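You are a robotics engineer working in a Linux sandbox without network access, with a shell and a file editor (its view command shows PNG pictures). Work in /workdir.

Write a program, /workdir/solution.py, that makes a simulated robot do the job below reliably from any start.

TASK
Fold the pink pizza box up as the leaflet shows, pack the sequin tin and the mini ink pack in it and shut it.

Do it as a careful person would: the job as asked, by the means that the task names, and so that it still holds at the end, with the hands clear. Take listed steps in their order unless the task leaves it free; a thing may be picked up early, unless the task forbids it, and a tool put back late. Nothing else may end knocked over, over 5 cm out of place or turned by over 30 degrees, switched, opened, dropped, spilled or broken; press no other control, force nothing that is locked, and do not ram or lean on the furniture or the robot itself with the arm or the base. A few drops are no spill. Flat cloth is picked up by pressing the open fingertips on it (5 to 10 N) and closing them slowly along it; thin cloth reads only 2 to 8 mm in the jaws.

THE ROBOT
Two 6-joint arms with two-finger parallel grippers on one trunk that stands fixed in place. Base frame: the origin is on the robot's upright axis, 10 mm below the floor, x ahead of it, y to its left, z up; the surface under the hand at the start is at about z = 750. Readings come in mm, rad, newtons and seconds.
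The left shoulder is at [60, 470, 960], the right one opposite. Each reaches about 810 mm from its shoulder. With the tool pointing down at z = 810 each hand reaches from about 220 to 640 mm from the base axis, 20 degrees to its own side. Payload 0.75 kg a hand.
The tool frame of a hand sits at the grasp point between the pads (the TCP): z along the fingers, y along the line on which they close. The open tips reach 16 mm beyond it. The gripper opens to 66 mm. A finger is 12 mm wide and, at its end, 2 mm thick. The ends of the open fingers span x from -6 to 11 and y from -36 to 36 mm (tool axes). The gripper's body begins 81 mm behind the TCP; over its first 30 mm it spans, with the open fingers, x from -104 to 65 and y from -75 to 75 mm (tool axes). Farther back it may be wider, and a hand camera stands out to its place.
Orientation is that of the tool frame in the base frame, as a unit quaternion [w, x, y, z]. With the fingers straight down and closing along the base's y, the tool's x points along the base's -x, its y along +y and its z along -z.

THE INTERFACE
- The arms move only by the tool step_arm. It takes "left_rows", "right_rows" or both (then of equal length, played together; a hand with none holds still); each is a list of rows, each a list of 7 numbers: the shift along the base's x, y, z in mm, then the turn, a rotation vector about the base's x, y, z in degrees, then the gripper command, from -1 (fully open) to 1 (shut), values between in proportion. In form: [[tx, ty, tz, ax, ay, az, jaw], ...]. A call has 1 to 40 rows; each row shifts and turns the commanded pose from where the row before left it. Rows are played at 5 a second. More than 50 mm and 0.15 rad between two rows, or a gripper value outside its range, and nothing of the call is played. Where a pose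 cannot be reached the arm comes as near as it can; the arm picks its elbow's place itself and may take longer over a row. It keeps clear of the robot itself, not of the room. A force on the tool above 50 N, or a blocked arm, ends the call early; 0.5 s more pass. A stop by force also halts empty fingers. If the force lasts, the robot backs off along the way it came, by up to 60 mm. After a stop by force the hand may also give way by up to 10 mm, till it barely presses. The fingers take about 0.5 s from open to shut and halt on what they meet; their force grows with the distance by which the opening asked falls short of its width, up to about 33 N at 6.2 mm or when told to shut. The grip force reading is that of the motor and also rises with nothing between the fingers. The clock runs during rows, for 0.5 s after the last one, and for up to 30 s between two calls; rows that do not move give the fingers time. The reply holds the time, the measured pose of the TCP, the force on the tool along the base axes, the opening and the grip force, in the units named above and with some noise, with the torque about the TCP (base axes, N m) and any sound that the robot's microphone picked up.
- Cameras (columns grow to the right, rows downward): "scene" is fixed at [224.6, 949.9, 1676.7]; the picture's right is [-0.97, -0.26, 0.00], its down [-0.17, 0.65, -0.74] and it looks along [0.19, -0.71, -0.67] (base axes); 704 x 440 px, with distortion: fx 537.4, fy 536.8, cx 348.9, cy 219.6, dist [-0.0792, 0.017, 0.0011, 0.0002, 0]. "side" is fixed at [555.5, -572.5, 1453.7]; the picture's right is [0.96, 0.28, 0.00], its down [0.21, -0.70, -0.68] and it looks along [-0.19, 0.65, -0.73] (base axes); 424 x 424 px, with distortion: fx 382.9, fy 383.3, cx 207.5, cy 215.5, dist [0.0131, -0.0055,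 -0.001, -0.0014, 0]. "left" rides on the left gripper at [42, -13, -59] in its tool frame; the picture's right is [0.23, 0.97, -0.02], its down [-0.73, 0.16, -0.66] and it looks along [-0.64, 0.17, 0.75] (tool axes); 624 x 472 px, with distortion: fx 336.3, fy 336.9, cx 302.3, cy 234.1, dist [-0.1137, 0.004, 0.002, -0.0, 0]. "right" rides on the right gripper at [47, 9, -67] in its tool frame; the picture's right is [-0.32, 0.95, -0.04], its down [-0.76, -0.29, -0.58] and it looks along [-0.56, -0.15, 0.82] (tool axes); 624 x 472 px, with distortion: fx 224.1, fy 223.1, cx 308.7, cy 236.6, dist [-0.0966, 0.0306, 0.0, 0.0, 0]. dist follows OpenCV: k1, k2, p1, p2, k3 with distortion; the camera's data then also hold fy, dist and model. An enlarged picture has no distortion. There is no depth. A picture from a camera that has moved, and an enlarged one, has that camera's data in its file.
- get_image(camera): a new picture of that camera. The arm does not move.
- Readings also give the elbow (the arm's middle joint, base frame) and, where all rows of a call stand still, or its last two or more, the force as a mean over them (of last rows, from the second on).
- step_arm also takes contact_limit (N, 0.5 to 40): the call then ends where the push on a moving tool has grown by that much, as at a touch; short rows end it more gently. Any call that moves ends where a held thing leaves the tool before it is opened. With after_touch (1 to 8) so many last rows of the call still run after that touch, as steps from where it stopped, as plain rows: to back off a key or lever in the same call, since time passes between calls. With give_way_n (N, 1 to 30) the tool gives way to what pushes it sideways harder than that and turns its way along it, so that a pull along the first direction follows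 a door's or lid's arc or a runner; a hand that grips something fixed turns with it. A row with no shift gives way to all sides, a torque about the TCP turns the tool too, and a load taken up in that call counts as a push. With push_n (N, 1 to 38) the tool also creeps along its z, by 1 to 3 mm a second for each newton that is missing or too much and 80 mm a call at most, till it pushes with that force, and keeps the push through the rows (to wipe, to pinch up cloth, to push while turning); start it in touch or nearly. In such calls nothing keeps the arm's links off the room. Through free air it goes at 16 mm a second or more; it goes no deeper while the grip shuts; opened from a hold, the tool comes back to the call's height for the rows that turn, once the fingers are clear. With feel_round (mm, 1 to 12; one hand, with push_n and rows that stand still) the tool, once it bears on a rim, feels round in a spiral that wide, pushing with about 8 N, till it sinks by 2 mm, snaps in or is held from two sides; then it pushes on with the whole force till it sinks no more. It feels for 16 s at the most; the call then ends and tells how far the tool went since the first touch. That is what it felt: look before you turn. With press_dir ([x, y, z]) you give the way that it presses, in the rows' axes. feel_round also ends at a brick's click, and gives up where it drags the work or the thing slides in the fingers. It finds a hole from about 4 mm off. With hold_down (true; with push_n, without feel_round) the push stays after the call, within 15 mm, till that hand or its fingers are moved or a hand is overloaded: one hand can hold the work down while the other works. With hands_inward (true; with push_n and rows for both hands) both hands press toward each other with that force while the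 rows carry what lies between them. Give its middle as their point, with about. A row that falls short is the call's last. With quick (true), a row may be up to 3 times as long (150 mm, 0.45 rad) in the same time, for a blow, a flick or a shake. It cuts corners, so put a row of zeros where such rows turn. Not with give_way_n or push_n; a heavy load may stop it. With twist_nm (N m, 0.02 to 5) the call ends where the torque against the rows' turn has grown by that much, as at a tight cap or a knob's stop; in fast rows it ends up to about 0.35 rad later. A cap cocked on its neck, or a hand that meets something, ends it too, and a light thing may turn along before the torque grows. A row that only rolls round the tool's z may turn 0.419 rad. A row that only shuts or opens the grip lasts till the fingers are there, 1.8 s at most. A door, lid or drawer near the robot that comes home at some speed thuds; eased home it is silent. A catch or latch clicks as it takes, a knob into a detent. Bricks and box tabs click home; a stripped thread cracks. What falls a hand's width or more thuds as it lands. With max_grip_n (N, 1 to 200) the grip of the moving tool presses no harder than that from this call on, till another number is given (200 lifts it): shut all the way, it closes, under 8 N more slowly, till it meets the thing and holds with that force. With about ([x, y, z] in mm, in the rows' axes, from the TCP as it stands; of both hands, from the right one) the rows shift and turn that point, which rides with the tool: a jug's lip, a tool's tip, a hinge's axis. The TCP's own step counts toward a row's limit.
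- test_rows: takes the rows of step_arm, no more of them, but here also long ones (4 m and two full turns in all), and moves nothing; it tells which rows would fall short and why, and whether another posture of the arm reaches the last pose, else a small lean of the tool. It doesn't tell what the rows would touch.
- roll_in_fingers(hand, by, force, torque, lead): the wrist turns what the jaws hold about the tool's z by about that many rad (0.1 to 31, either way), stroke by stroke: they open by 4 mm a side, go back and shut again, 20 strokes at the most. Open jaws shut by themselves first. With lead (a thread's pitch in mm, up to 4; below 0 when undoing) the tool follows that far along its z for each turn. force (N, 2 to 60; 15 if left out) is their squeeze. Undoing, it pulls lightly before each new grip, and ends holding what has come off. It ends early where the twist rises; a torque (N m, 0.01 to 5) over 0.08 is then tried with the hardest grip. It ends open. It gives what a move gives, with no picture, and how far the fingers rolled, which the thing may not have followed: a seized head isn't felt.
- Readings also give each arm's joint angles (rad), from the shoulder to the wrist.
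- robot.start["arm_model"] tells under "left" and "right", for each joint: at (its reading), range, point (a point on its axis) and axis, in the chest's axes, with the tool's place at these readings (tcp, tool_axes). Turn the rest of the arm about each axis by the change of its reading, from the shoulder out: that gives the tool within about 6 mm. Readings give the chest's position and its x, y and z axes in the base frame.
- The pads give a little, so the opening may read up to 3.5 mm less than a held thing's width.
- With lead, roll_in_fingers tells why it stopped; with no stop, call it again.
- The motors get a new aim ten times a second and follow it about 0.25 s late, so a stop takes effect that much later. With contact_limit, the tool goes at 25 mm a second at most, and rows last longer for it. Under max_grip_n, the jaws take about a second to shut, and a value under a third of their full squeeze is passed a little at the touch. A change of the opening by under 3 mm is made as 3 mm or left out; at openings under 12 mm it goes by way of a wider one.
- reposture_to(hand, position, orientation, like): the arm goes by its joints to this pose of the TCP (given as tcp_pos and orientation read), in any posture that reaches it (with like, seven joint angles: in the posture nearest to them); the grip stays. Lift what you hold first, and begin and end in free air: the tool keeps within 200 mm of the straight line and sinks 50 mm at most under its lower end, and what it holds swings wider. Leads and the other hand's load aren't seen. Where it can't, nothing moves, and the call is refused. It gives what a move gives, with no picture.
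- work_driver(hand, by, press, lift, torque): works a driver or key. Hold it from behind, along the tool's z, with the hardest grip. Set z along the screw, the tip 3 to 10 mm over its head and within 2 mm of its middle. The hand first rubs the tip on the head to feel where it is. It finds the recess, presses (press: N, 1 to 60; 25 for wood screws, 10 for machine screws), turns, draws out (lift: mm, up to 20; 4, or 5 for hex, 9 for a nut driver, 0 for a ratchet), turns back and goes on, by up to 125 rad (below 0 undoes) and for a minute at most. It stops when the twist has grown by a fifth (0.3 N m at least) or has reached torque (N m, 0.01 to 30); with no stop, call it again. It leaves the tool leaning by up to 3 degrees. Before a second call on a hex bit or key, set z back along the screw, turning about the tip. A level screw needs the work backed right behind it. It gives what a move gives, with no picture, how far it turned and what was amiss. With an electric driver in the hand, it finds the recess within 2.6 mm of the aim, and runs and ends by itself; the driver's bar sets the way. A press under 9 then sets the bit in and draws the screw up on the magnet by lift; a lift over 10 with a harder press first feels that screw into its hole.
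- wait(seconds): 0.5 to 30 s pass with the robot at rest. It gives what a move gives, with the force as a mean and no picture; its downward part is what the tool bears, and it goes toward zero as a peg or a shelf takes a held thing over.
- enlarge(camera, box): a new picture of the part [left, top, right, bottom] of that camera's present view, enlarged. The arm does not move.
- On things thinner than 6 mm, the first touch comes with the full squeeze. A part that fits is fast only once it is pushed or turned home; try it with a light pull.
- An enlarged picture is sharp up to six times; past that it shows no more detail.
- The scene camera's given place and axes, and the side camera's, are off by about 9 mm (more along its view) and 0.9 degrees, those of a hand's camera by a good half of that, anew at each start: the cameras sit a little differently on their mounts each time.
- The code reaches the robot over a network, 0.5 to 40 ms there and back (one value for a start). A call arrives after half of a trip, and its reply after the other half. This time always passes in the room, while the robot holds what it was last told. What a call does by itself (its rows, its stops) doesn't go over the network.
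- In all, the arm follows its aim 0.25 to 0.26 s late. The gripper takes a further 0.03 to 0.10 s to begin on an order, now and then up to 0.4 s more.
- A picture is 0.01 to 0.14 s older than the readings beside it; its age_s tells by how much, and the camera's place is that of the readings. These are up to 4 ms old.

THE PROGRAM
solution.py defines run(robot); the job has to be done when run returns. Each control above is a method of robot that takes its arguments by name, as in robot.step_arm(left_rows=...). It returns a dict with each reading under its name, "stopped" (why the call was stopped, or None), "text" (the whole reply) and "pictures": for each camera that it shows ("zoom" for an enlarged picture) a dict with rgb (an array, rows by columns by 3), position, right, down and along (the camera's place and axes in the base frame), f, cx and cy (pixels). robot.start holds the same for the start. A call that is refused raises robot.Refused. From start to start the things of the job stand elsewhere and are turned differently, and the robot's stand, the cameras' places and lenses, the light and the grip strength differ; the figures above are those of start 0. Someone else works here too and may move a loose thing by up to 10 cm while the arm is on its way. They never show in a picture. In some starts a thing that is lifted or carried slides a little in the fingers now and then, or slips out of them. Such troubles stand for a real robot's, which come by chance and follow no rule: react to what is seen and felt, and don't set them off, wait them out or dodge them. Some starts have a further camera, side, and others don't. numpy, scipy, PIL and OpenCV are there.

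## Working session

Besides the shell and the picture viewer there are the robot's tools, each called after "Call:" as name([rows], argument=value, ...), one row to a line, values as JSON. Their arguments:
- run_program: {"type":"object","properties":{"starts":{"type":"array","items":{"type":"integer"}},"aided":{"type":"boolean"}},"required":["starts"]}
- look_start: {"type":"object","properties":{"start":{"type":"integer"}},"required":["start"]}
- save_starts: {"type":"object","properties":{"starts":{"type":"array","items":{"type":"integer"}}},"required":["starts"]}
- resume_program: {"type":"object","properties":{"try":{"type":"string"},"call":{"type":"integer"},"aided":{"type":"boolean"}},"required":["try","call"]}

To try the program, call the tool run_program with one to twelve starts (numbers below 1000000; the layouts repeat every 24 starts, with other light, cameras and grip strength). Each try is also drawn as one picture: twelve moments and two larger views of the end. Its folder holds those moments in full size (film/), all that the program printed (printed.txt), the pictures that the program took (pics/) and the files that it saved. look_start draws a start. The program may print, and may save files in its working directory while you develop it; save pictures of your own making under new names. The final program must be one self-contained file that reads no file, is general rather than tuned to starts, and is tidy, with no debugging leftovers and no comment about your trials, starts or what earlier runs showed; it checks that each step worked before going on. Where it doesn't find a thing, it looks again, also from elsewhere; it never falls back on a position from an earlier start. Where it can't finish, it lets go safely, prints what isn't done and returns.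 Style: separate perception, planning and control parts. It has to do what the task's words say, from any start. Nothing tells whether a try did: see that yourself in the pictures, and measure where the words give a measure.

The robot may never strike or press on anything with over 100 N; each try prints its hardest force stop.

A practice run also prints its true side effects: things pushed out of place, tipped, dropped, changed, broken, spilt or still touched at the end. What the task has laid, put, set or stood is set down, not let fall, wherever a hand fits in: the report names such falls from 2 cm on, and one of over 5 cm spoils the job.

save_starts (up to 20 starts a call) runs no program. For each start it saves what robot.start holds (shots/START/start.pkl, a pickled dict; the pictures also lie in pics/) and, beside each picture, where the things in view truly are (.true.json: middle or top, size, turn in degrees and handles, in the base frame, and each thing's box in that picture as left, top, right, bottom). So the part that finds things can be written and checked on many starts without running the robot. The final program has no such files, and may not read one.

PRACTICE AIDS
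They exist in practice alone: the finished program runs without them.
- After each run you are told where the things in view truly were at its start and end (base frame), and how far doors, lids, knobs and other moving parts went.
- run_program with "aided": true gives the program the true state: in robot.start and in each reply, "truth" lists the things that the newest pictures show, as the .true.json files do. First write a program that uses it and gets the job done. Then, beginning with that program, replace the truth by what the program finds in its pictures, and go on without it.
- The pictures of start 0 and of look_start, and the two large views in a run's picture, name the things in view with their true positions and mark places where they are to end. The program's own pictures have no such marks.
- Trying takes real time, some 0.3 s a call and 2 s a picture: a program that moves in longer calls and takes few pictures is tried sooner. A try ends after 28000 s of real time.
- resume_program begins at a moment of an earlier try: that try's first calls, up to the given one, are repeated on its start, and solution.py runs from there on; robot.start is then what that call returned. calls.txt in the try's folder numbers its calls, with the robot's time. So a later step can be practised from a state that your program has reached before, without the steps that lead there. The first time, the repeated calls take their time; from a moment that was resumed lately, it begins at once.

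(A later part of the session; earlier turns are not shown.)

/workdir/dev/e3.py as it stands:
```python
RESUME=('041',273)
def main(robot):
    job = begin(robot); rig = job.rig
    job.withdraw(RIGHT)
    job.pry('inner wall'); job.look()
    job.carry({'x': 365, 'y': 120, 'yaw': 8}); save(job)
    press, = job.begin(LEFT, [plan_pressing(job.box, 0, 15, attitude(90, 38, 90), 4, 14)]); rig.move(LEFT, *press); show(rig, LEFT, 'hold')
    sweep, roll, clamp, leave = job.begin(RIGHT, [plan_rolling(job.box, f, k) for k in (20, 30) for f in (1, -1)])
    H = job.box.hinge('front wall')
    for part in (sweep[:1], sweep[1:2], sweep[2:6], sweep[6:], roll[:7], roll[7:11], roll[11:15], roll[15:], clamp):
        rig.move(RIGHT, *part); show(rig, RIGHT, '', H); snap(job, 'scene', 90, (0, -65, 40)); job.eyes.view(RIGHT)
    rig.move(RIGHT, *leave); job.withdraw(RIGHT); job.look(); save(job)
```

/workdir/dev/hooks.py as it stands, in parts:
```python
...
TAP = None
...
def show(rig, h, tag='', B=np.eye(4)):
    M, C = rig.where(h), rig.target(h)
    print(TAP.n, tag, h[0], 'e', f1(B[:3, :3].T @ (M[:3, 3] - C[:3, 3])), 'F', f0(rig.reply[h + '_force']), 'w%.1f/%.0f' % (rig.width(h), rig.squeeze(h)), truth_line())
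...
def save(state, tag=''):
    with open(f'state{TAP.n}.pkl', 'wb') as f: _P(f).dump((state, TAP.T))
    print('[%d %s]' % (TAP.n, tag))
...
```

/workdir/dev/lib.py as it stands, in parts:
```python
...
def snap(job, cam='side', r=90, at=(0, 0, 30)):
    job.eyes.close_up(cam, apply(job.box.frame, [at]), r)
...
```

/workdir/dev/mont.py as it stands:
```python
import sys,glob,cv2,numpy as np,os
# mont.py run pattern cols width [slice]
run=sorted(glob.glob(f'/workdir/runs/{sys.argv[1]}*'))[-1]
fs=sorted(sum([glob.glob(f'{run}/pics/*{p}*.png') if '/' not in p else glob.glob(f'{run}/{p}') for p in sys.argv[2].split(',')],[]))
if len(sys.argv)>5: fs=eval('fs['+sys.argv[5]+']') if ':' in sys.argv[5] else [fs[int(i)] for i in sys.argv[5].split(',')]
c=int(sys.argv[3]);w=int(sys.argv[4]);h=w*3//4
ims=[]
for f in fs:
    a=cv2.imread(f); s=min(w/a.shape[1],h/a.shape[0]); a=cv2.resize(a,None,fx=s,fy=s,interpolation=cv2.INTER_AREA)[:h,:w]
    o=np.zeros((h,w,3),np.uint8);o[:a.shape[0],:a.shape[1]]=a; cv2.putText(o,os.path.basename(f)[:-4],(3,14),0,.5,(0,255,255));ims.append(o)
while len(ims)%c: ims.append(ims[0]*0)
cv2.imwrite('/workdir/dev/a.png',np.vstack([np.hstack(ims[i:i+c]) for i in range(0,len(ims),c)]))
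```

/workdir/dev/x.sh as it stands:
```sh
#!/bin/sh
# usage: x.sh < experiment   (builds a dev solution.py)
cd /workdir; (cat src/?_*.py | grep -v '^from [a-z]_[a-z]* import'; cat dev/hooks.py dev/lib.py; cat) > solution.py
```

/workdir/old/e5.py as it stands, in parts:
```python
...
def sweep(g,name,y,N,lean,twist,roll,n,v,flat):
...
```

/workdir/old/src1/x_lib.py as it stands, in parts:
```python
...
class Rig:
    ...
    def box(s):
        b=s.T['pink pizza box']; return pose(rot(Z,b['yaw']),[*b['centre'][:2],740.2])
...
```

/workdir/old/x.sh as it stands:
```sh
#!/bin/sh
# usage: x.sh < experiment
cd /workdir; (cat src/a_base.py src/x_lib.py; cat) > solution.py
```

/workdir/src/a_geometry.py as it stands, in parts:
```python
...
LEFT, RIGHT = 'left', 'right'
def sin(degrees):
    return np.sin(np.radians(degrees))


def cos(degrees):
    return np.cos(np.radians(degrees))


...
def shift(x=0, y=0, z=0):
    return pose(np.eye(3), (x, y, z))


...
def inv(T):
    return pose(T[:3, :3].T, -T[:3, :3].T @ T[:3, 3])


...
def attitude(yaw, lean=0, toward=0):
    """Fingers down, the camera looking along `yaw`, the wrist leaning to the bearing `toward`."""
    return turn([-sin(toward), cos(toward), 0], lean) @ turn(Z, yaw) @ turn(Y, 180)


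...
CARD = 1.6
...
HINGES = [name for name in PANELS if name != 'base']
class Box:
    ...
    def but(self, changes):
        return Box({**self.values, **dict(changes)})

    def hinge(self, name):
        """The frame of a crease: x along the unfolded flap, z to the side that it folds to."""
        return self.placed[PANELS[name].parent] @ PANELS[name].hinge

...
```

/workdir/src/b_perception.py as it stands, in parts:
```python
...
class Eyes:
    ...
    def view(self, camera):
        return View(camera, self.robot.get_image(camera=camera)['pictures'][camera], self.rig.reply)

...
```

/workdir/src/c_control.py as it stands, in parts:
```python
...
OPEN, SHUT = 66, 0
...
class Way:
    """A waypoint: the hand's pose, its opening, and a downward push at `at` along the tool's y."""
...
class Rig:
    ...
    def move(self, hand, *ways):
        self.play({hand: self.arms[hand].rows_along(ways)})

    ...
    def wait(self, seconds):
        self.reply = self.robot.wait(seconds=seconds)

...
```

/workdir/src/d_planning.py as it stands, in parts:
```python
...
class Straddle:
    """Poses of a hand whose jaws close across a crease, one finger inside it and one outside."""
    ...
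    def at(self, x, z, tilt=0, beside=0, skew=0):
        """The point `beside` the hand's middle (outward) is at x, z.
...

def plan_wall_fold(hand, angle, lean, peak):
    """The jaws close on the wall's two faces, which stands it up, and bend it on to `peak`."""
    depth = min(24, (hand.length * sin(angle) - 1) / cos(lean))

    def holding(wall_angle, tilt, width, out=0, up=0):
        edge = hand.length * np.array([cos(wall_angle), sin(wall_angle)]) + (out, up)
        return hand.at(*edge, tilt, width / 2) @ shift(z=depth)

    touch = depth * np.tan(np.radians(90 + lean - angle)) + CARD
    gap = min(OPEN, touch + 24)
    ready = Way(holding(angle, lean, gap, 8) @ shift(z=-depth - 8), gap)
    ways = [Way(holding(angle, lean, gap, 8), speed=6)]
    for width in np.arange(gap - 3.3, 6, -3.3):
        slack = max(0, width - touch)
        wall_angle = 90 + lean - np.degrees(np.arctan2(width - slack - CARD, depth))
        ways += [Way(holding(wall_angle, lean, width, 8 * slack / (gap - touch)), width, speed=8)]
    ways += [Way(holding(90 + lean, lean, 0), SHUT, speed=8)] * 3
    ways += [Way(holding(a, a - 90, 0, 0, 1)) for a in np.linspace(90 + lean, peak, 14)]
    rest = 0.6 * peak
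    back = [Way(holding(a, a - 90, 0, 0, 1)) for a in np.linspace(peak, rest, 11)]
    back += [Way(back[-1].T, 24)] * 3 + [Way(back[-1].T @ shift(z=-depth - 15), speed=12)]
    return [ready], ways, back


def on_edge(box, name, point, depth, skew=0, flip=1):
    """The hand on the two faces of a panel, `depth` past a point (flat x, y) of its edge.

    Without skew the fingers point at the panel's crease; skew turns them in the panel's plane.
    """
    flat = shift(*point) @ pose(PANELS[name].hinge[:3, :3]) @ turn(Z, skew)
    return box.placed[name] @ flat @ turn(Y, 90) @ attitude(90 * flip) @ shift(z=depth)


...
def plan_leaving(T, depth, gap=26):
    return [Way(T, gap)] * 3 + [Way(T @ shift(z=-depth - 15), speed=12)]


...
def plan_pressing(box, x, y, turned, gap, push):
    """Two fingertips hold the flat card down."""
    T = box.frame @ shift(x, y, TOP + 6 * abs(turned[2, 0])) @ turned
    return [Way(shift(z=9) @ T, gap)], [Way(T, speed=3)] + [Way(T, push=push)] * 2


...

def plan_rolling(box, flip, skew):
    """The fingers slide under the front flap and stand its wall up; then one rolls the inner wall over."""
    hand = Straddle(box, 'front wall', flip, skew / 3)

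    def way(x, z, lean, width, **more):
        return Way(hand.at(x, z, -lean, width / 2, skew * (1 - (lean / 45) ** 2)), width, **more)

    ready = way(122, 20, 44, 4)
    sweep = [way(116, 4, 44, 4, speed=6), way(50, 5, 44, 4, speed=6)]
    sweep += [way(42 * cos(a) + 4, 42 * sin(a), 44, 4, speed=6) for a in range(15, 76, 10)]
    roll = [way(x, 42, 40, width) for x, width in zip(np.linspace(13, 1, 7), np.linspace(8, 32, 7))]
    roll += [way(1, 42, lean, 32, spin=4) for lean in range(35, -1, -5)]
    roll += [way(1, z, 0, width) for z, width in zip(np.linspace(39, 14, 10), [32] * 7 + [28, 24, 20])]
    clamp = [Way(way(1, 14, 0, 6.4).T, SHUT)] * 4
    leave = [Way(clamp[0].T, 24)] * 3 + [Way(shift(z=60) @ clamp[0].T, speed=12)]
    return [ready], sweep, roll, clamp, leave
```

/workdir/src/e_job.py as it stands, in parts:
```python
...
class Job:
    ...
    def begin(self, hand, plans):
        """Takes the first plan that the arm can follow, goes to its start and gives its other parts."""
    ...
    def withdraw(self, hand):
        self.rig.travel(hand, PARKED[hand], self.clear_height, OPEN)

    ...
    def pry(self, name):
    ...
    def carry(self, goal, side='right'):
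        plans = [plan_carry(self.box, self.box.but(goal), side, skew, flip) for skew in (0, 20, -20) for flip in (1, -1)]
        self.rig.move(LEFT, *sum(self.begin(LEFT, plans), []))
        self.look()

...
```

Call:
resume_program(try="041_start0", call=273, aided=true)

```text
start 0: the program crashed; ended at 696 s after 38 calls; force stops 1, the hardest at 50 N; side effects: swap box is still touched; swap box inner is still touched; picture: runs/043_start0/film.png
truly, at the start (base frame, mm): pink pizza box middle [417.0, 109.0, 750.0], turned -2.0 degrees; sequin tin middle [489.0, -254.0, 766.0], turned -36.0 degrees; pink pizza box inside top [417.0, 110.0, 751.0], turned -2.0 degrees; mini ink pack middle [420.0, -230.0, 766.0], turned -120.0 degrees; pink pizza box left side middle [310.0, 112.0, 750.0], turned to -0.0 degrees (shut 90.0, open 0.0); pink pizza box left back ear middle [314.0, 202.0, 750.0], turned to 0.0 degrees (shut 90.0, open 0.0); small project board middle [444.0, -245.0, 753.0], turned 44.0 degrees; pink pizza box inner wall middle [412.0, -38.0, 750.0], turned to 0.0 degrees (shut 90.0, open 0.0); pink pizza box back wall middle [420.0, 199.0, 750.0], turned to -0.0 degrees (shut 90.0, open 0.0); pink pizza box left front ear middle [308.0, 21.0, 750.0], turned to -0.0 degrees (shut 90.0, open 0.0); pink pizza box wall top middle [413.0, -10.0, 750.0], turned to -0.0 degrees (shut 90.0, open 0.0); pink pizza box left lid wing middle [326.0, 293.0, 750.0], turned to 0.0 degrees (shut 90.0, open 0.0); pink pizza box front wall middle [414.0, 18.0, 750.0], turned to -0.0 degrees (shut 90.0, open 0.0); pink pizza box lid middle [423.0, 286.0, 750.0], turned to 0.0 degrees (shut 90.0, open 0.0); pink pizza box right side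 middle [524.0, 105.0, 750.0], turned to -0.0 degrees (shut 90.0, open 0.0); pink pizza box right back ear middle [527.0, 195.0, 750.0], turned to 0.0 degrees (shut 90.0, open 0.0)
truly, at the end (base frame, mm): pink pizza box middle [368.0, 142.0, 750.0], turned 14.0 degrees; sequin tin middle [489.0, -254.0, 766.0], turned -36.0 degrees; pink pizza box inside top [368.0, 143.0, 751.0], turned 14.0 degrees; mini ink pack middle [420.0, -230.0, 766.0], turned -120.0 degrees; pink pizza box inner wall middle [404.0, 0.0, 757.0], turned to 15.1 degrees (shut 90.0, open 0.0); pink pizza box wall top middle [397.0, 27.0, 751.0], turned to -0.9 degrees (shut 90.0, open 0.0); pink pizza box back wall middle [346.0, 230.0, 751.0], turned to 0.0 degrees (shut 90.0, open 0.0); pink pizza box left back ear middle [295.0, 195.0, 780.0], turned to 76.4 degrees (shut 90.0, open 0.0); pink pizza box right back ear middle [409.0, 224.0, 781.0], turned to 75.6 degrees (shut 90.0, open 0.0); pink pizza box left side middle [285.0, 122.0, 776.0], turned to 81.3 degrees (shut 90.0, open 0.0); pink pizza box right side middle [451.0, 163.0, 776.0], turned to 78.9 degrees (shut 90.0, open 0.0); pink pizza box front wall middle [390.0, 54.0, 751.0], turned to 0.1 degrees (shut 90.0, open 0.0); pink pizza box left front ear middle [330.0, 61.0, 780.0], turned to 76.3 degrees (shut 90.0, open 0.0); pink pizza box right front ear middle [441.0, 90.0, 781.0], turned to 76.6 degrees (shut 90.0, open 0.0); pink pizza box lid middle [324.0, 315.0, 751.0], turned to -0.0 degrees (shut 90.0, open 0.0); pink pizza box left lid wing middle [229.0, 294.0, 751.0], turned to 0.4 degrees (shut 90.0, open 0.0)
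truly, parts that move: pink pizza box left side turns from 90 (shut) to 0 (open) degrees: -0 at the start, -0 to 81.6 on the way, 81.3 at the end; pink pizza box left back ear turns from 90 (shut) to 0 (open) degrees: 0 at the start, 0 to 77.1 on the way, 76.4 at the end; pink pizza box inner wall turns from 90 (shut) to 0 (open) degrees: 0 at the start, 0 to 36.9 on the way, 15.1 at the end; pink pizza box back wall turns from 90 (shut) to 0 (open) degrees: -0 at the start, -0 to -0 on the way, 0 at the end; pink pizza box left front ear turns from 90 (shut) to 0 (open) degrees: -0 at the start, -0 to 76.8 on the way, 76.3 at the end; pink pizza box wall top turns from 90 (shut) to 0 (open) degrees: -0 at the start, -0.9 to 12 on the way, -0.9 at the end; pink pizza box left lid wing turns from 90 (shut) to 0 (open) degrees: 0 at the start, 0 to 0.4 on the way, 0.4 at the end; pink pizza box front wall turns from 90 (shut) to 0 (open) degrees: -0 at the start, -0.2 to 0.5 on the way, 0.1 at the end
281 pinch l e 2.4 -1.5 0.7 F 8 -14 27 w56.4/8 box 392 191 751 0 0 LS82 LFE77 LBE77 RS80 RFE77 RBE76
282 half l e 2.0 -1.6 0.6 F 12 -16 13 w55.8/6 box 392 191 751 0 0 WT12 IW13 LS82 LFE77 LBE77 RS80 RFE77 RBE76
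286 peak l e 0.5 -2.6 0.8 F 2 -9 10 w49.5/6 box 392 197 751 0 0 WT8 IW37 LS82 LFE77 LBE77 RS80 RFE77 RBE76
    box 392 200 751 1 0 IW17 LS81 LFE77 LBE77 RS80 RFE77 RBE76
    box 365 125 751 8 0 IW17 LS81 LFE77 LBE77 RS79 RFE77 RBE76
[302 ]
305 hold l e -0.9 1.0 -2.2 F 6 -7 10 w4.9/0 box 365 125 750 8 0 IW17 LS81 LFE77 LBE77 RS79 RFE77 RBE76
308  r e 1.5 0.3 -0.7 F -8 -6 6 w4.2/0 box 365 125 750 8 0 IW17 LS81 LFE77 LBE77 RS79 RFE77 RBE76
Traceback (most recent call last):
  File "solution.py", line 1096, in run
    try: main(TAP)
         ~~~~^^^^^
  File "solution.py", line 1133, in main
    rig.move(RIGHT, *part); show(rig, RIGHT, '', H); snap(job, 'scene', 90, (0, -65, 40)); job.eyes.view(RIGHT)
    ~~~~~~~~^^^^^^^^^^^^^^
  File "solution.py", line 688, in move
    self.play({hand: self.arms[hand].rows_along(ways)})
    ~~~~~~~~~^^^^^^^^^^^^^^^^^^^^^^^^^^^^^^^^^^^^^^^^^^
  File "solution.py", line 685, in play
    raise Trouble(fault)
<run_path>.Trouble: stopped in row 12 (right hand): the force on the tool passed its limit at 50 N (the readings are from after the stop); the commanded pose is now the measured one
```

```bash
cd /workdir && ls runs/043*/pics runs/043*/film | grep png | tr '\n' ' '; python3 dev/mont.py 043 'zoom,right,film/*' 2 700 -6: 
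```

```text
00_597s.png 01_597s.png 02_642s.png 03_642s.png 04_642s.png 05_642s.png 06_682s.png 07_682s.png 08_682s.png 09_682s.png 10_696s.png 11_696s.png 323_zoom.png 342_left.png 343_zoom.png 344_zoom.png 351_left.png 352_zoom.png 353_zoom.png 361_zoom.png 362_right.png 
```

View /workdir/dev/a.png

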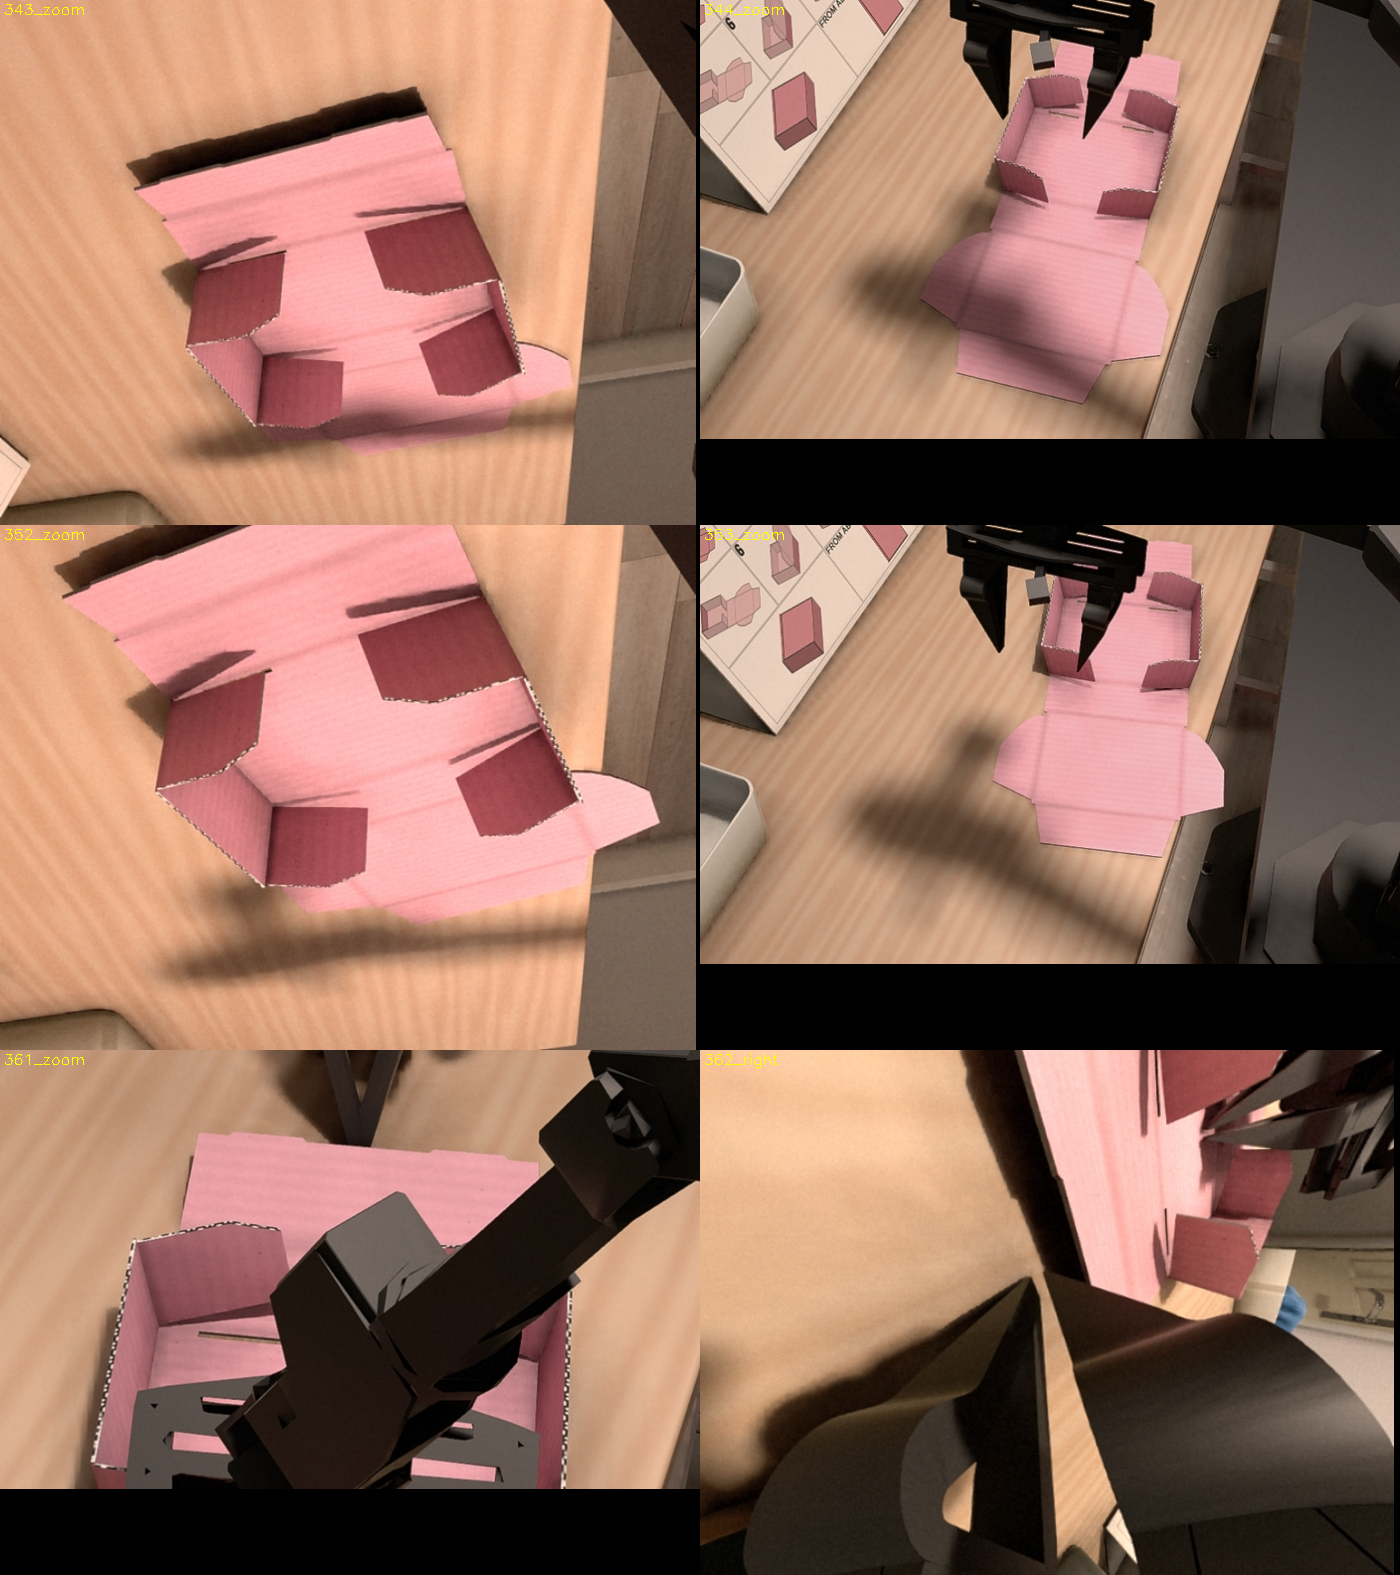

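```bash
cd /workdir && python3 - <<'E'
p='src/d_planning.py'; s=open(p).read()
s=s.replace('''    sweep = [way(116, 4, 44, 4, speed=6), way(50, 5, 44, 4, speed=6)]
    sweep += [way(42 * cos(a) + 4, 42 * sin(a), 44, 4, speed=6) for a in range(15, 76, 10)]
''','''    sweep = [way(x, z, 44, 4, speed=4) for x, z in
             ((118, 3), (108, 3), (103, 14), (97, 22), (90, 29), (62, 45), (32, 49), (15, 43))]
''')
open(p,'w').write(s)
p='dev/e3.py'; s=open(p).read()
s=s.replace("('041',273)","('043',302)").replace("""    job.withdraw(RIGHT)
    job.pry('inner wall'); job.look()
    job.carry({'x': 365, 'y': 120, 'yaw': 8}); save(job)
""","").replace("sweep[:1], sweep[1:2], sweep[2:6], sweep[6:]","sweep[:5], sweep[5:6], sweep[6:]").replace("snap(job, 'scene'","snap(job, 'side'")
open(p,'w').write(s)
E
dev/x.sh < dev/e3.py
```

```text
(no output)
```

Call:
resume_program(try="043_start0", call=302, aided=true)

```text
start 0: the program ran to its end; ended at 729 s after 38 calls; force stops 0; side effects: none; picture: runs/044_start0/film.png
truly, at the start (base frame, mm): pink pizza box middle [417.0, 109.0, 750.0], turned -2.0 degrees; sequin tin middle [489.0, -254.0, 766.0], turned -36.0 degrees; pink pizza box inside top [417.0, 110.0, 751.0], turned -2.0 degrees; mini ink pack middle [420.0, -230.0, 766.0], turned -120.0 degrees; pink pizza box left side middle [310.0, 112.0, 750.0], turned to -0.0 degrees (shut 90.0, open 0.0); pink pizza box left back ear middle [314.0, 202.0, 750.0], turned to 0.0 degrees (shut 90.0, open 0.0); small project board middle [444.0, -245.0, 753.0], turned 44.0 degrees; pink pizza box inner wall middle [412.0, -38.0, 750.0], turned to 0.0 degrees (shut 90.0, open 0.0); pink pizza box back wall middle [420.0, 199.0, 750.0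], turned to -0.0 degrees (shut 90.0, open 0.0); pink pizza box left front ear middle [308.0, 21.0, 750.0], turned to -0.0 degrees (shut 90.0, open 0.0); pink pizza box wall top middle [413.0, -10.0, 750.0], turned to -0.0 degrees (shut 90.0, open 0.0); pink pizza box left lid wing middle [326.0, 293.0, 750.0], turned to 0.0 degrees (shut 90.0, open 0.0); pink pizza box front wall middle [414.0, 18.0, 750.0], turned to -0.0 degrees (shut 90.0, open 0.0); pink pizza box lid middle [423.0, 286.0, 750.0], turned to 0.0 degrees (shut 90.0, open 0.0); pink pizza box right side middle [524.0, 105.0, 750.0], turned to -0.0 degrees (shut 90.0, open 0.0); pink pizza box right back ear middle [527.0, 195.0, 750.0], turned to 0.0 degrees (shut 90.0, open 0.0)
truly, at the end (base frame, mm): pink pizza box middle [364.0, 127.0, 751.0], turned 8.0 degrees; sequin tin middle [489.0, -254.0, 766.0], turned -36.0 degrees; pink pizza box inside top [364.0, 128.0, 752.0], turned 8.0 degrees; mini ink pack middle [420.0, -230.0, 766.0], turned -120.0 degrees; small project board middle [444.0, -245.0, 753.0], turned 44.0 degrees; pink pizza box lid middle [339.0, 303.0, 751.0], turned to -0.0 degrees (shut 90.0, open 0.0); pink pizza box right back ear middle [414.0, 203.0, 781.0], turned to 76.0 degrees (shut 90.0, open 0.0); pink pizza box lid flap middle [328.0, 385.0, 751.0], turned to 0.1 degrees (shut 90.0, open 0.0); pink pizza box left back ear middle [297.0, 187.0, 780.0], turned to 76.7 degrees (shut 90.0, open 0.0); pink pizza box right lid wing middle [435.0, 319.0, 751.0], turned to 0.5 degrees (shut 90.0, open 0.0); purple dotty washi roll middle [315.0, -468.0, 756.0], turned -100.0 degrees; pink pizza box back wall middle [351.0, 217.0, 751.0], turned to -0.0 degrees (shut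 90.0, open 0.0); pink pizza box left lid wing middle [243.0, 293.0, 751.0], turned to 0.4 degrees (shut 90.0, open 0.0); teal dotty washi roll middle [418.0, -487.0, 756.0], turned -139.0 degrees; pink pizza box inner wall middle [382.0, -4.0, 774.0], turned to 65.2 degrees (shut 90.0, open 0.0); pink pizza box right side middle [449.0, 139.0, 776.0], turned to 78.7 degrees (shut 90.0, open 0.0)
truly, parts that move: pink pizza box left side turns from 90 (shut) to 0 (open) degrees: -0 at the start, -0 to 81.6 on the way, 81 at the end; pink pizza box left back ear turns from 90 (shut) to 0 (open) degrees: 0 at the start, 0 to 77.1 on the way, 76.7 at the end; pink pizza box inner wall turns from 90 (shut) to 0 (open) degrees: 0 at the start, 0 to 118.3 on the way, 65.2 at the end; pink pizza box back wall turns from 90 (shut) to 0 (open) degrees: -0 at the start, -0 to -0 on the way, -0 at the end; pink pizza box left front ear turns from 90 (shut) to 0 (open) degrees: -0 at the start, -0 to 77.2 on the way, 76.8 at the end; pink pizza box wall top turns from 90 (shut) to 0 (open) degrees: -0 at the start, -0.1 to 13.1 on the way, -0.1 at the end; pink pizza box left lid wing turns from 90 (shut) to 0 (open) degrees: 0 at the start, 0 to 0.4 on the way, 0.4 at the end; pink pizza box front wall turns from 90 (shut) to 0 (open) degrees: -0 at the start, -0.2 to 13.8 on the way, 0 at the end
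305 hold l e -1.6 1.6 -2.3 F 4 -5 13 w4.9/0 box 365 125 750 8 0 IW17 LS81 LFE77 LBE77 RS79 RFE77 RBE76
308  r e 3.6 2.9 1.2 F -1 -4 -4 w4.1/0 box 365 125 750 8 0 WT10 IW36 LS81 LFE77 LBE77 RS79 RFE77 RBE76
311  r e 2.8 3.9 2.3 F -9 -10 4 w4.2/0 box 365 125 750 8 0 FW9 WT13 IW62 LS81 LFE77 LBE77 RS79 RFE77 RBE76
314  r e 4.6 3.1 -2.2 F -7 -12 5 w4.4/1 box 365 125 750 8 0 FW14 WT12 IW118 LS81 LFE77 LBE77 RS79 RFE77 RBE76
317  r e 2.9 -0.0 -3.7 F -8 -11 4 w31.6/0 box 365 125 750 8 0 IW65 LS81 LFE77 LBE77 RS79 RFE77 RBE76
320  r e 3.4 0.2 -3.8 F -8 -14 1 w31.6/0 box 365 125 750 8 0 IW65 LS81 LFE77 LBE77 RS79 RFE77 RBE76
323  r e 2.6 0.5 -3.5 F -9 -19 1 w31.6/0 box 365 125 750 8 0 IW65 LS81 LFE77 LBE77 RS79 RFE77 RBE76
326  r e 1.3 0.7 -1.3 F 9 22 -4 w19.7/0 box 365 125 750 8 0 IW65 LS81 LFE77 LBE77 RS79 RFE77 RBE76
329  r e 2.7 1.2 -2.0 F 9 22 -5 w0.0/26 box 365 125 750 8 0 IW65 LS81 LFE77 LBE77 RS79 RFE77 RBE76
    box 364 127 751 8 0 IW65 LS81 LFE77 LBE77 RS79 RFE77 RBE76
[340 ]
```

```bash
cd /workdir
python3 - <<'E'
p='src/d_planning.py'; s=open(p).read()
a=s.index('def plan_wall_fold'); b=s.index('def on_edge')
s=s[:a]+'''class Fork:
    """The jaws close on the two faces of a half-raised flap, which turns it in line with the fingers."""

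    def __init__(self, hand, angle, lean):
        self.hand = hand
        self.depth = depth = min(24, (hand.length * sin(angle) - 1) / cos(lean))
        touch = depth * np.tan(np.radians(90 + lean - angle)) + CARD
        gap = min(OPEN, touch + 24)
        self.ready = [Way(self.holding(angle, lean, gap, 8) @ shift(z=-depth - 8), gap)]
        self.ways = [Way(self.holding(angle, lean, gap, 8), speed=6)]
        for width in np.arange(gap - 3.3, 12, -3.3):
            slack = max(0, width - touch)
            turned = 90 + lean - np.degrees(np.arctan2(width - slack - CARD, depth))
            self.ways += [Way(self.holding(turned, lean, width, 8 * slack / (gap - touch)), width, speed=8)]
        self.ways += [Way(self.holding(90 + lean, lean), SHUT, speed=8)] * 3

    def holding(self, angle, tilt, width=0, out=0):
        edge = self.hand.length * np.array([cos(angle), sin(angle)]) + (out, 0)
        return self.hand.at(*edge, tilt, width / 2) @ shift(z=self.depth)


def plan_wall_fold(hand, angle, lean, peak):
    fork = Fork(hand, angle, lean)
    bend = [Way(shift(z=1) @ fork.holding(a, a - 90)) for a in np.linspace(90 + lean, peak, 14)]
    back = [Way(shift(z=1) @ fork.holding(a, a - 90)) for a in np.linspace(peak, 0.6 * peak, 11)]
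    return fork.ready, fork.ways + bend, back + plan_leaving(back[-1].T, fork.depth)


def plan_raising(box, flip, peak, end_lean, lean=-35):
    """Takes the front flap by its end and draws the front wall up by it."""
    fork = Fork(Straddle(box, 'inner wall', flip), box['inner wall'], lean)
    held = inv(box.but({'inner wall': 90 + lean}).placed['inner wall']) @ fork.ways[-1].T

    def way(front, slope):
        bent = box.but({'front wall': front, 'inner wall': slope - front})
        return Way(bent.placed['inner wall'] @ held, speed=5)

    lift = [way(peak * t, 90 + lean + (end_lean - lean) * t * t) for t in np.linspace(0, 1, 12)]
    back = [way(peak * (1 - 0.45 * t), 90 + end_lean + (lean - end_lean) * t) for t in np.linspace(0, 1, 6)]
    return fork.ready, fork.ways + lift, back + plan_leaving(back[-1].T, fork.depth)


'''+s[b:]
a=s.index('def plan_rolling')
s=s[:a]+'''def plan_rolling(box, flip, skew):
    """The fingers stand the front wall up; then one holds it there while the other rolls the inner wall over."""
    hand = Straddle(box, 'front wall', flip, skew / 3)

    def way(x, z, lean, width, **more):
        return Way(hand.at(x, z, -lean, width / 2, skew * (1 - (lean / 45) ** 2)), width, **more)

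    first = box['front wall'] - 12
    ready = way(122, 42 * sin(first) + 5, 42, 4)
    sweep = [way(42 * cos(a) + 6, 42 * sin(a), 42, 4, speed=6) for a in np.linspace(first, 78, 7)]
    roll = [way(x, 42, 40, width) for x, width in zip(np.linspace(13, 1, 7), np.linspace(8, 32, 7))]
    roll += [way(1, 42, lean, 32, spin=4) for lean in range(35, -1, -5)]
    roll += [way(1, z, 0, width) for z, width in zip(np.linspace(39, 14, 10), [32] * 7 + [28, 24, 20])]
    clamp = [Way(way(1, 14, 0, 6.4).T, SHUT)] * 4
    leave = [Way(clamp[0].T, 24)] * 3 + [Way(shift(z=60) @ clamp[0].T, speed=12)]
    return [ready], sweep, roll, clamp, leave
'''
open(p,'w').write(s)
E
cat > dev/e3.py <<'E'
RESUME=('043',302)
def main(robot):
    job = begin(robot); rig = job.rig
    press, = job.begin(LEFT, [plan_pressing(job.box, 0, 15, attitude(90, 38, 90), 4, 14)]); rig.move(LEFT, *press); show(rig, LEFT, 'hold')
    H = job.box.hinge('front wall')
    lift, back = job.begin(RIGHT, [plan_raising(job.box, f, 65, -35) for f in (1, -1)])
    rig.move(RIGHT, *lift); rig.wait(10); show(rig, RIGHT, 'up', H); rig.move(RIGHT, *back); show(rig, RIGHT, 'rest', H)
    job.box = job.box.but({n: TAP.T[n]['now'] for n in HINGES}); save(job)
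    sweep, roll, clamp, leave = job.begin(RIGHT, [plan_rolling(job.box, f, k) for k in (20, 30) for f in (1, -1)])
    for part in (sweep[:1], sweep[1:], roll[:7], roll[7:11], roll[11:15], roll[15:], clamp):
        rig.move(RIGHT, *part); show(rig, RIGHT, '', H); snap(job, 'side', 90, (0, -65, 40)); job.eyes.view(LEFT)
    save(job)
    rig.move(RIGHT, *leave); job.withdraw(RIGHT); job.look(); save(job)
E
dev/x.sh < dev/e3.py
```

```text
(no output)
```

Call:
resume_program(try="043_start0", call=302, aided=true)

```text
start 0: the program ran to its end; ended at 752 s after 41 calls; force stops 0; side effects: none; picture: runs/045_start0/film.png
truly, at the start (base frame, mm): pink pizza box middle [417.0, 109.0, 750.0], turned -2.0 degrees; sequin tin middle [489.0, -254.0, 766.0], turned -36.0 degrees; pink pizza box inside top [417.0, 110.0, 751.0], turned -2.0 degrees; mini ink pack middle [420.0, -230.0, 766.0], turned -120.0 degrees; pink pizza box left side middle [310.0, 112.0, 750.0], turned to -0.0 degrees (shut 90.0, open 0.0); pink pizza box left back ear middle [314.0, 202.0, 750.0], turned to 0.0 degrees (shut 90.0, open 0.0); small project board middle [444.0, -245.0, 753.0], turned 44.0 degrees; pink pizza box inner wall middle [412.0, -38.0, 750.0], turned to 0.0 degrees (shut 90.0, open 0.0); pink pizza box back wall middle [420.0, 199.0, 750.0], turned to -0.0 degrees (shut 90.0, open 0.0); pink pizza box left front ear middle [308.0, 21.0, 750.0], turned to -0.0 degrees (shut 90.0, open 0.0); pink pizza box wall top middle [413.0, -10.0, 750.0], turned to -0.0 degrees (shut 90.0, open 0.0); pink pizza box left lid wing middle [326.0, 293.0, 750.0], turned to 0.0 degrees (shut 90.0, open 0.0); pink pizza box front wall middle [414.0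, 18.0, 750.0], turned to -0.0 degrees (shut 90.0, open 0.0); pink pizza box lid middle [423.0, 286.0, 750.0], turned to 0.0 degrees (shut 90.0, open 0.0); pink pizza box right side middle [524.0, 105.0, 750.0], turned to -0.0 degrees (shut 90.0, open 0.0); pink pizza box right back ear middle [527.0, 195.0, 750.0], turned to 0.0 degrees (shut 90.0, open 0.0)
truly, at the end (base frame, mm): pink pizza box middle [364.0, 127.0, 751.0], turned 8.0 degrees; sequin tin middle [489.0, -254.0, 766.0], turned -36.0 degrees; pink pizza box inside top [364.0, 128.0, 752.0], turned 8.0 degrees; mini ink pack middle [420.0, -230.0, 766.0], turned -120.0 degrees; small project board middle [444.0, -245.0, 753.0], turned 44.0 degrees; pink pizza box right back ear middle [422.0, 204.0, 785.0], turned to 75.9 degrees (shut 90.0, open 0.0); pink pizza box lid middle [339.0, 303.0, 750.0], turned to 0.0 degrees (shut 90.0, open 0.0); pink pizza box lid flap middle [328.0, 385.0, 751.0], turned to 0.1 degrees (shut 90.0, open 0.0); purple dotty washi roll middle [315.0, -468.0, 756.0], turned -100.0 degrees; pink pizza box right lid wing middle [435.0, 320.0, 751.0], turned to 0.5 degrees (shut 90.0, open 0.0); pink pizza box left back ear middle [288.0, 185.0, 785.0], turned to 76.7 degrees (shut 90.0, open 0.0); pink pizza box back wall middle [351.0, 217.0, 751.0], turned to -0.0 degrees (shut 90.0, open 0.0); pink pizza box left lid wing middle [243.0, 293.0, 751.0], turned to 0.4 degrees (shut 90.0, open 0.0); teal dotty washi roll middle [418.0, -487.0, 756.0], turned -139.0 degrees; pink pizza box right side middle [456.0, 140.0, 774.0], turned to 63.9 degrees (shut 90.0, open 0.0); pink pizza box inner wall middle [372.0, 69.0, 813.0], turned to -1.9 degrees (shut 90.0, open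 0.0)
truly, parts that move: pink pizza box left side turns from 90 (shut) to 0 (open) degrees: -0 at the start, -0 to 81.3 on the way, 65.3 at the end; pink pizza box left back ear turns from 90 (shut) to 0 (open) degrees: 0 at the start, 0 to 76.8 on the way, 76.7 at the end; pink pizza box inner wall turns from 90 (shut) to 0 (open) degrees: 0 at the start, -33.4 to 35 on the way, -1.9 at the end; pink pizza box back wall turns from 90 (shut) to 0 (open) degrees: -0 at the start, -0 to -0 on the way, -0 at the end; pink pizza box left front ear turns from 90 (shut) to 0 (open) degrees: -0 at the start, -0 to 172 on the way, 100.2 at the end; pink pizza box wall top turns from 90 (shut) to 0 (open) degrees: -0 at the start, -1.3 to 165.2 on the way, 86.2 at the end; pink pizza box left lid wing turns from 90 (shut) to 0 (open) degrees: 0 at the start, 0 to 0.4 on the way, 0.4 at the end; pink pizza box front wall turns from 90 (shut) to 0 (open) degrees: -0 at the start, -0.2 to 119.8 on the way, 67 at the end
305 hold l e -1.3 1.8 -2.5 F 3 -4 14 w4.9/0 box 365 125 750 8 0 IW17 LS81 LFE77 LBE77 RS79 RFE77 RBE76
310 up r e 4.1 1.8 -0.9 F -8 -12 2 w2.7/9 box 365 125 750 8 0 FW54 IW12 LS78 LFE80 LBE77 RS77 RFE79 RBE76
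311 rest r e 1.0 0.8 0.7 F 9 9 -4 w25.7/0 box 365 125 750 8 0 FW29 IW16 LS78 LFE77 LBE77 RS77 RFE77 RBE76
[311 ]
314  r e -0.6 -1.4 -0.1 F -7 -9 5 w3.2/0 box 365 125 750 8 0 FW40 WT2 IW22 LS78 LFE77 LBE77 RS77 RFE77 RBE76
317  r e 0.4 -2.1 -1.0 F -9 -12 3 w3.1/0 box 365 125 750 8 0 FW76 IW20 LS74 LFE85 LBE77 RS74 RFE85 RBE76
320  r e 2.0 -0.9 -2.6 F -8 -12 2 w31.6/0 box 365 125 750 8 0 FW108 WT3 IW20 LS70 LFE134 LBE77 RS69 RFE133 RBE76
323  r e -3.5 -1.3 4.8 F -7 -13 5 w32.1/0 box 365 125 750 8 0 FW115 WT7 IW28 LS68 LFE145 LBE77 RS68 RFE145 RBE76
326  r e -7.3 -1.0 12.7 F -7 -14 7 w32.5/1 box 365 125 750 8 0 FW120 WT10 IW35 LS65 LFE151 LBE77 RS65 RFE151 RBE76
329  r e -14.5 -1.1 27.8 F 7 22 6 w20.6/2 box 365 125 750 8 0 FW114 WT80 IW31 LS59 LFE172 LBE77 RS59 RFE172 RBE76
332  r e -12.7 -0.7 30.0 F 0 9 10 w5.8/33 box 365 125 750 8 0 FW105 WT165 IW-33 LS57 LFE170 LBE77 RS57 RFE170 RBE76
[334 ]
    box 364 127 751 8 0 FW67 WT86 IW-2 LS65 LFE100 LBE77 RS64 RFE101 RBE76
[343 ]
```

```bash
cd /workdir && python3 dev/mont.py 045 'zoom,left' 4 480 -17:-3 
```

```text
(no output)
```

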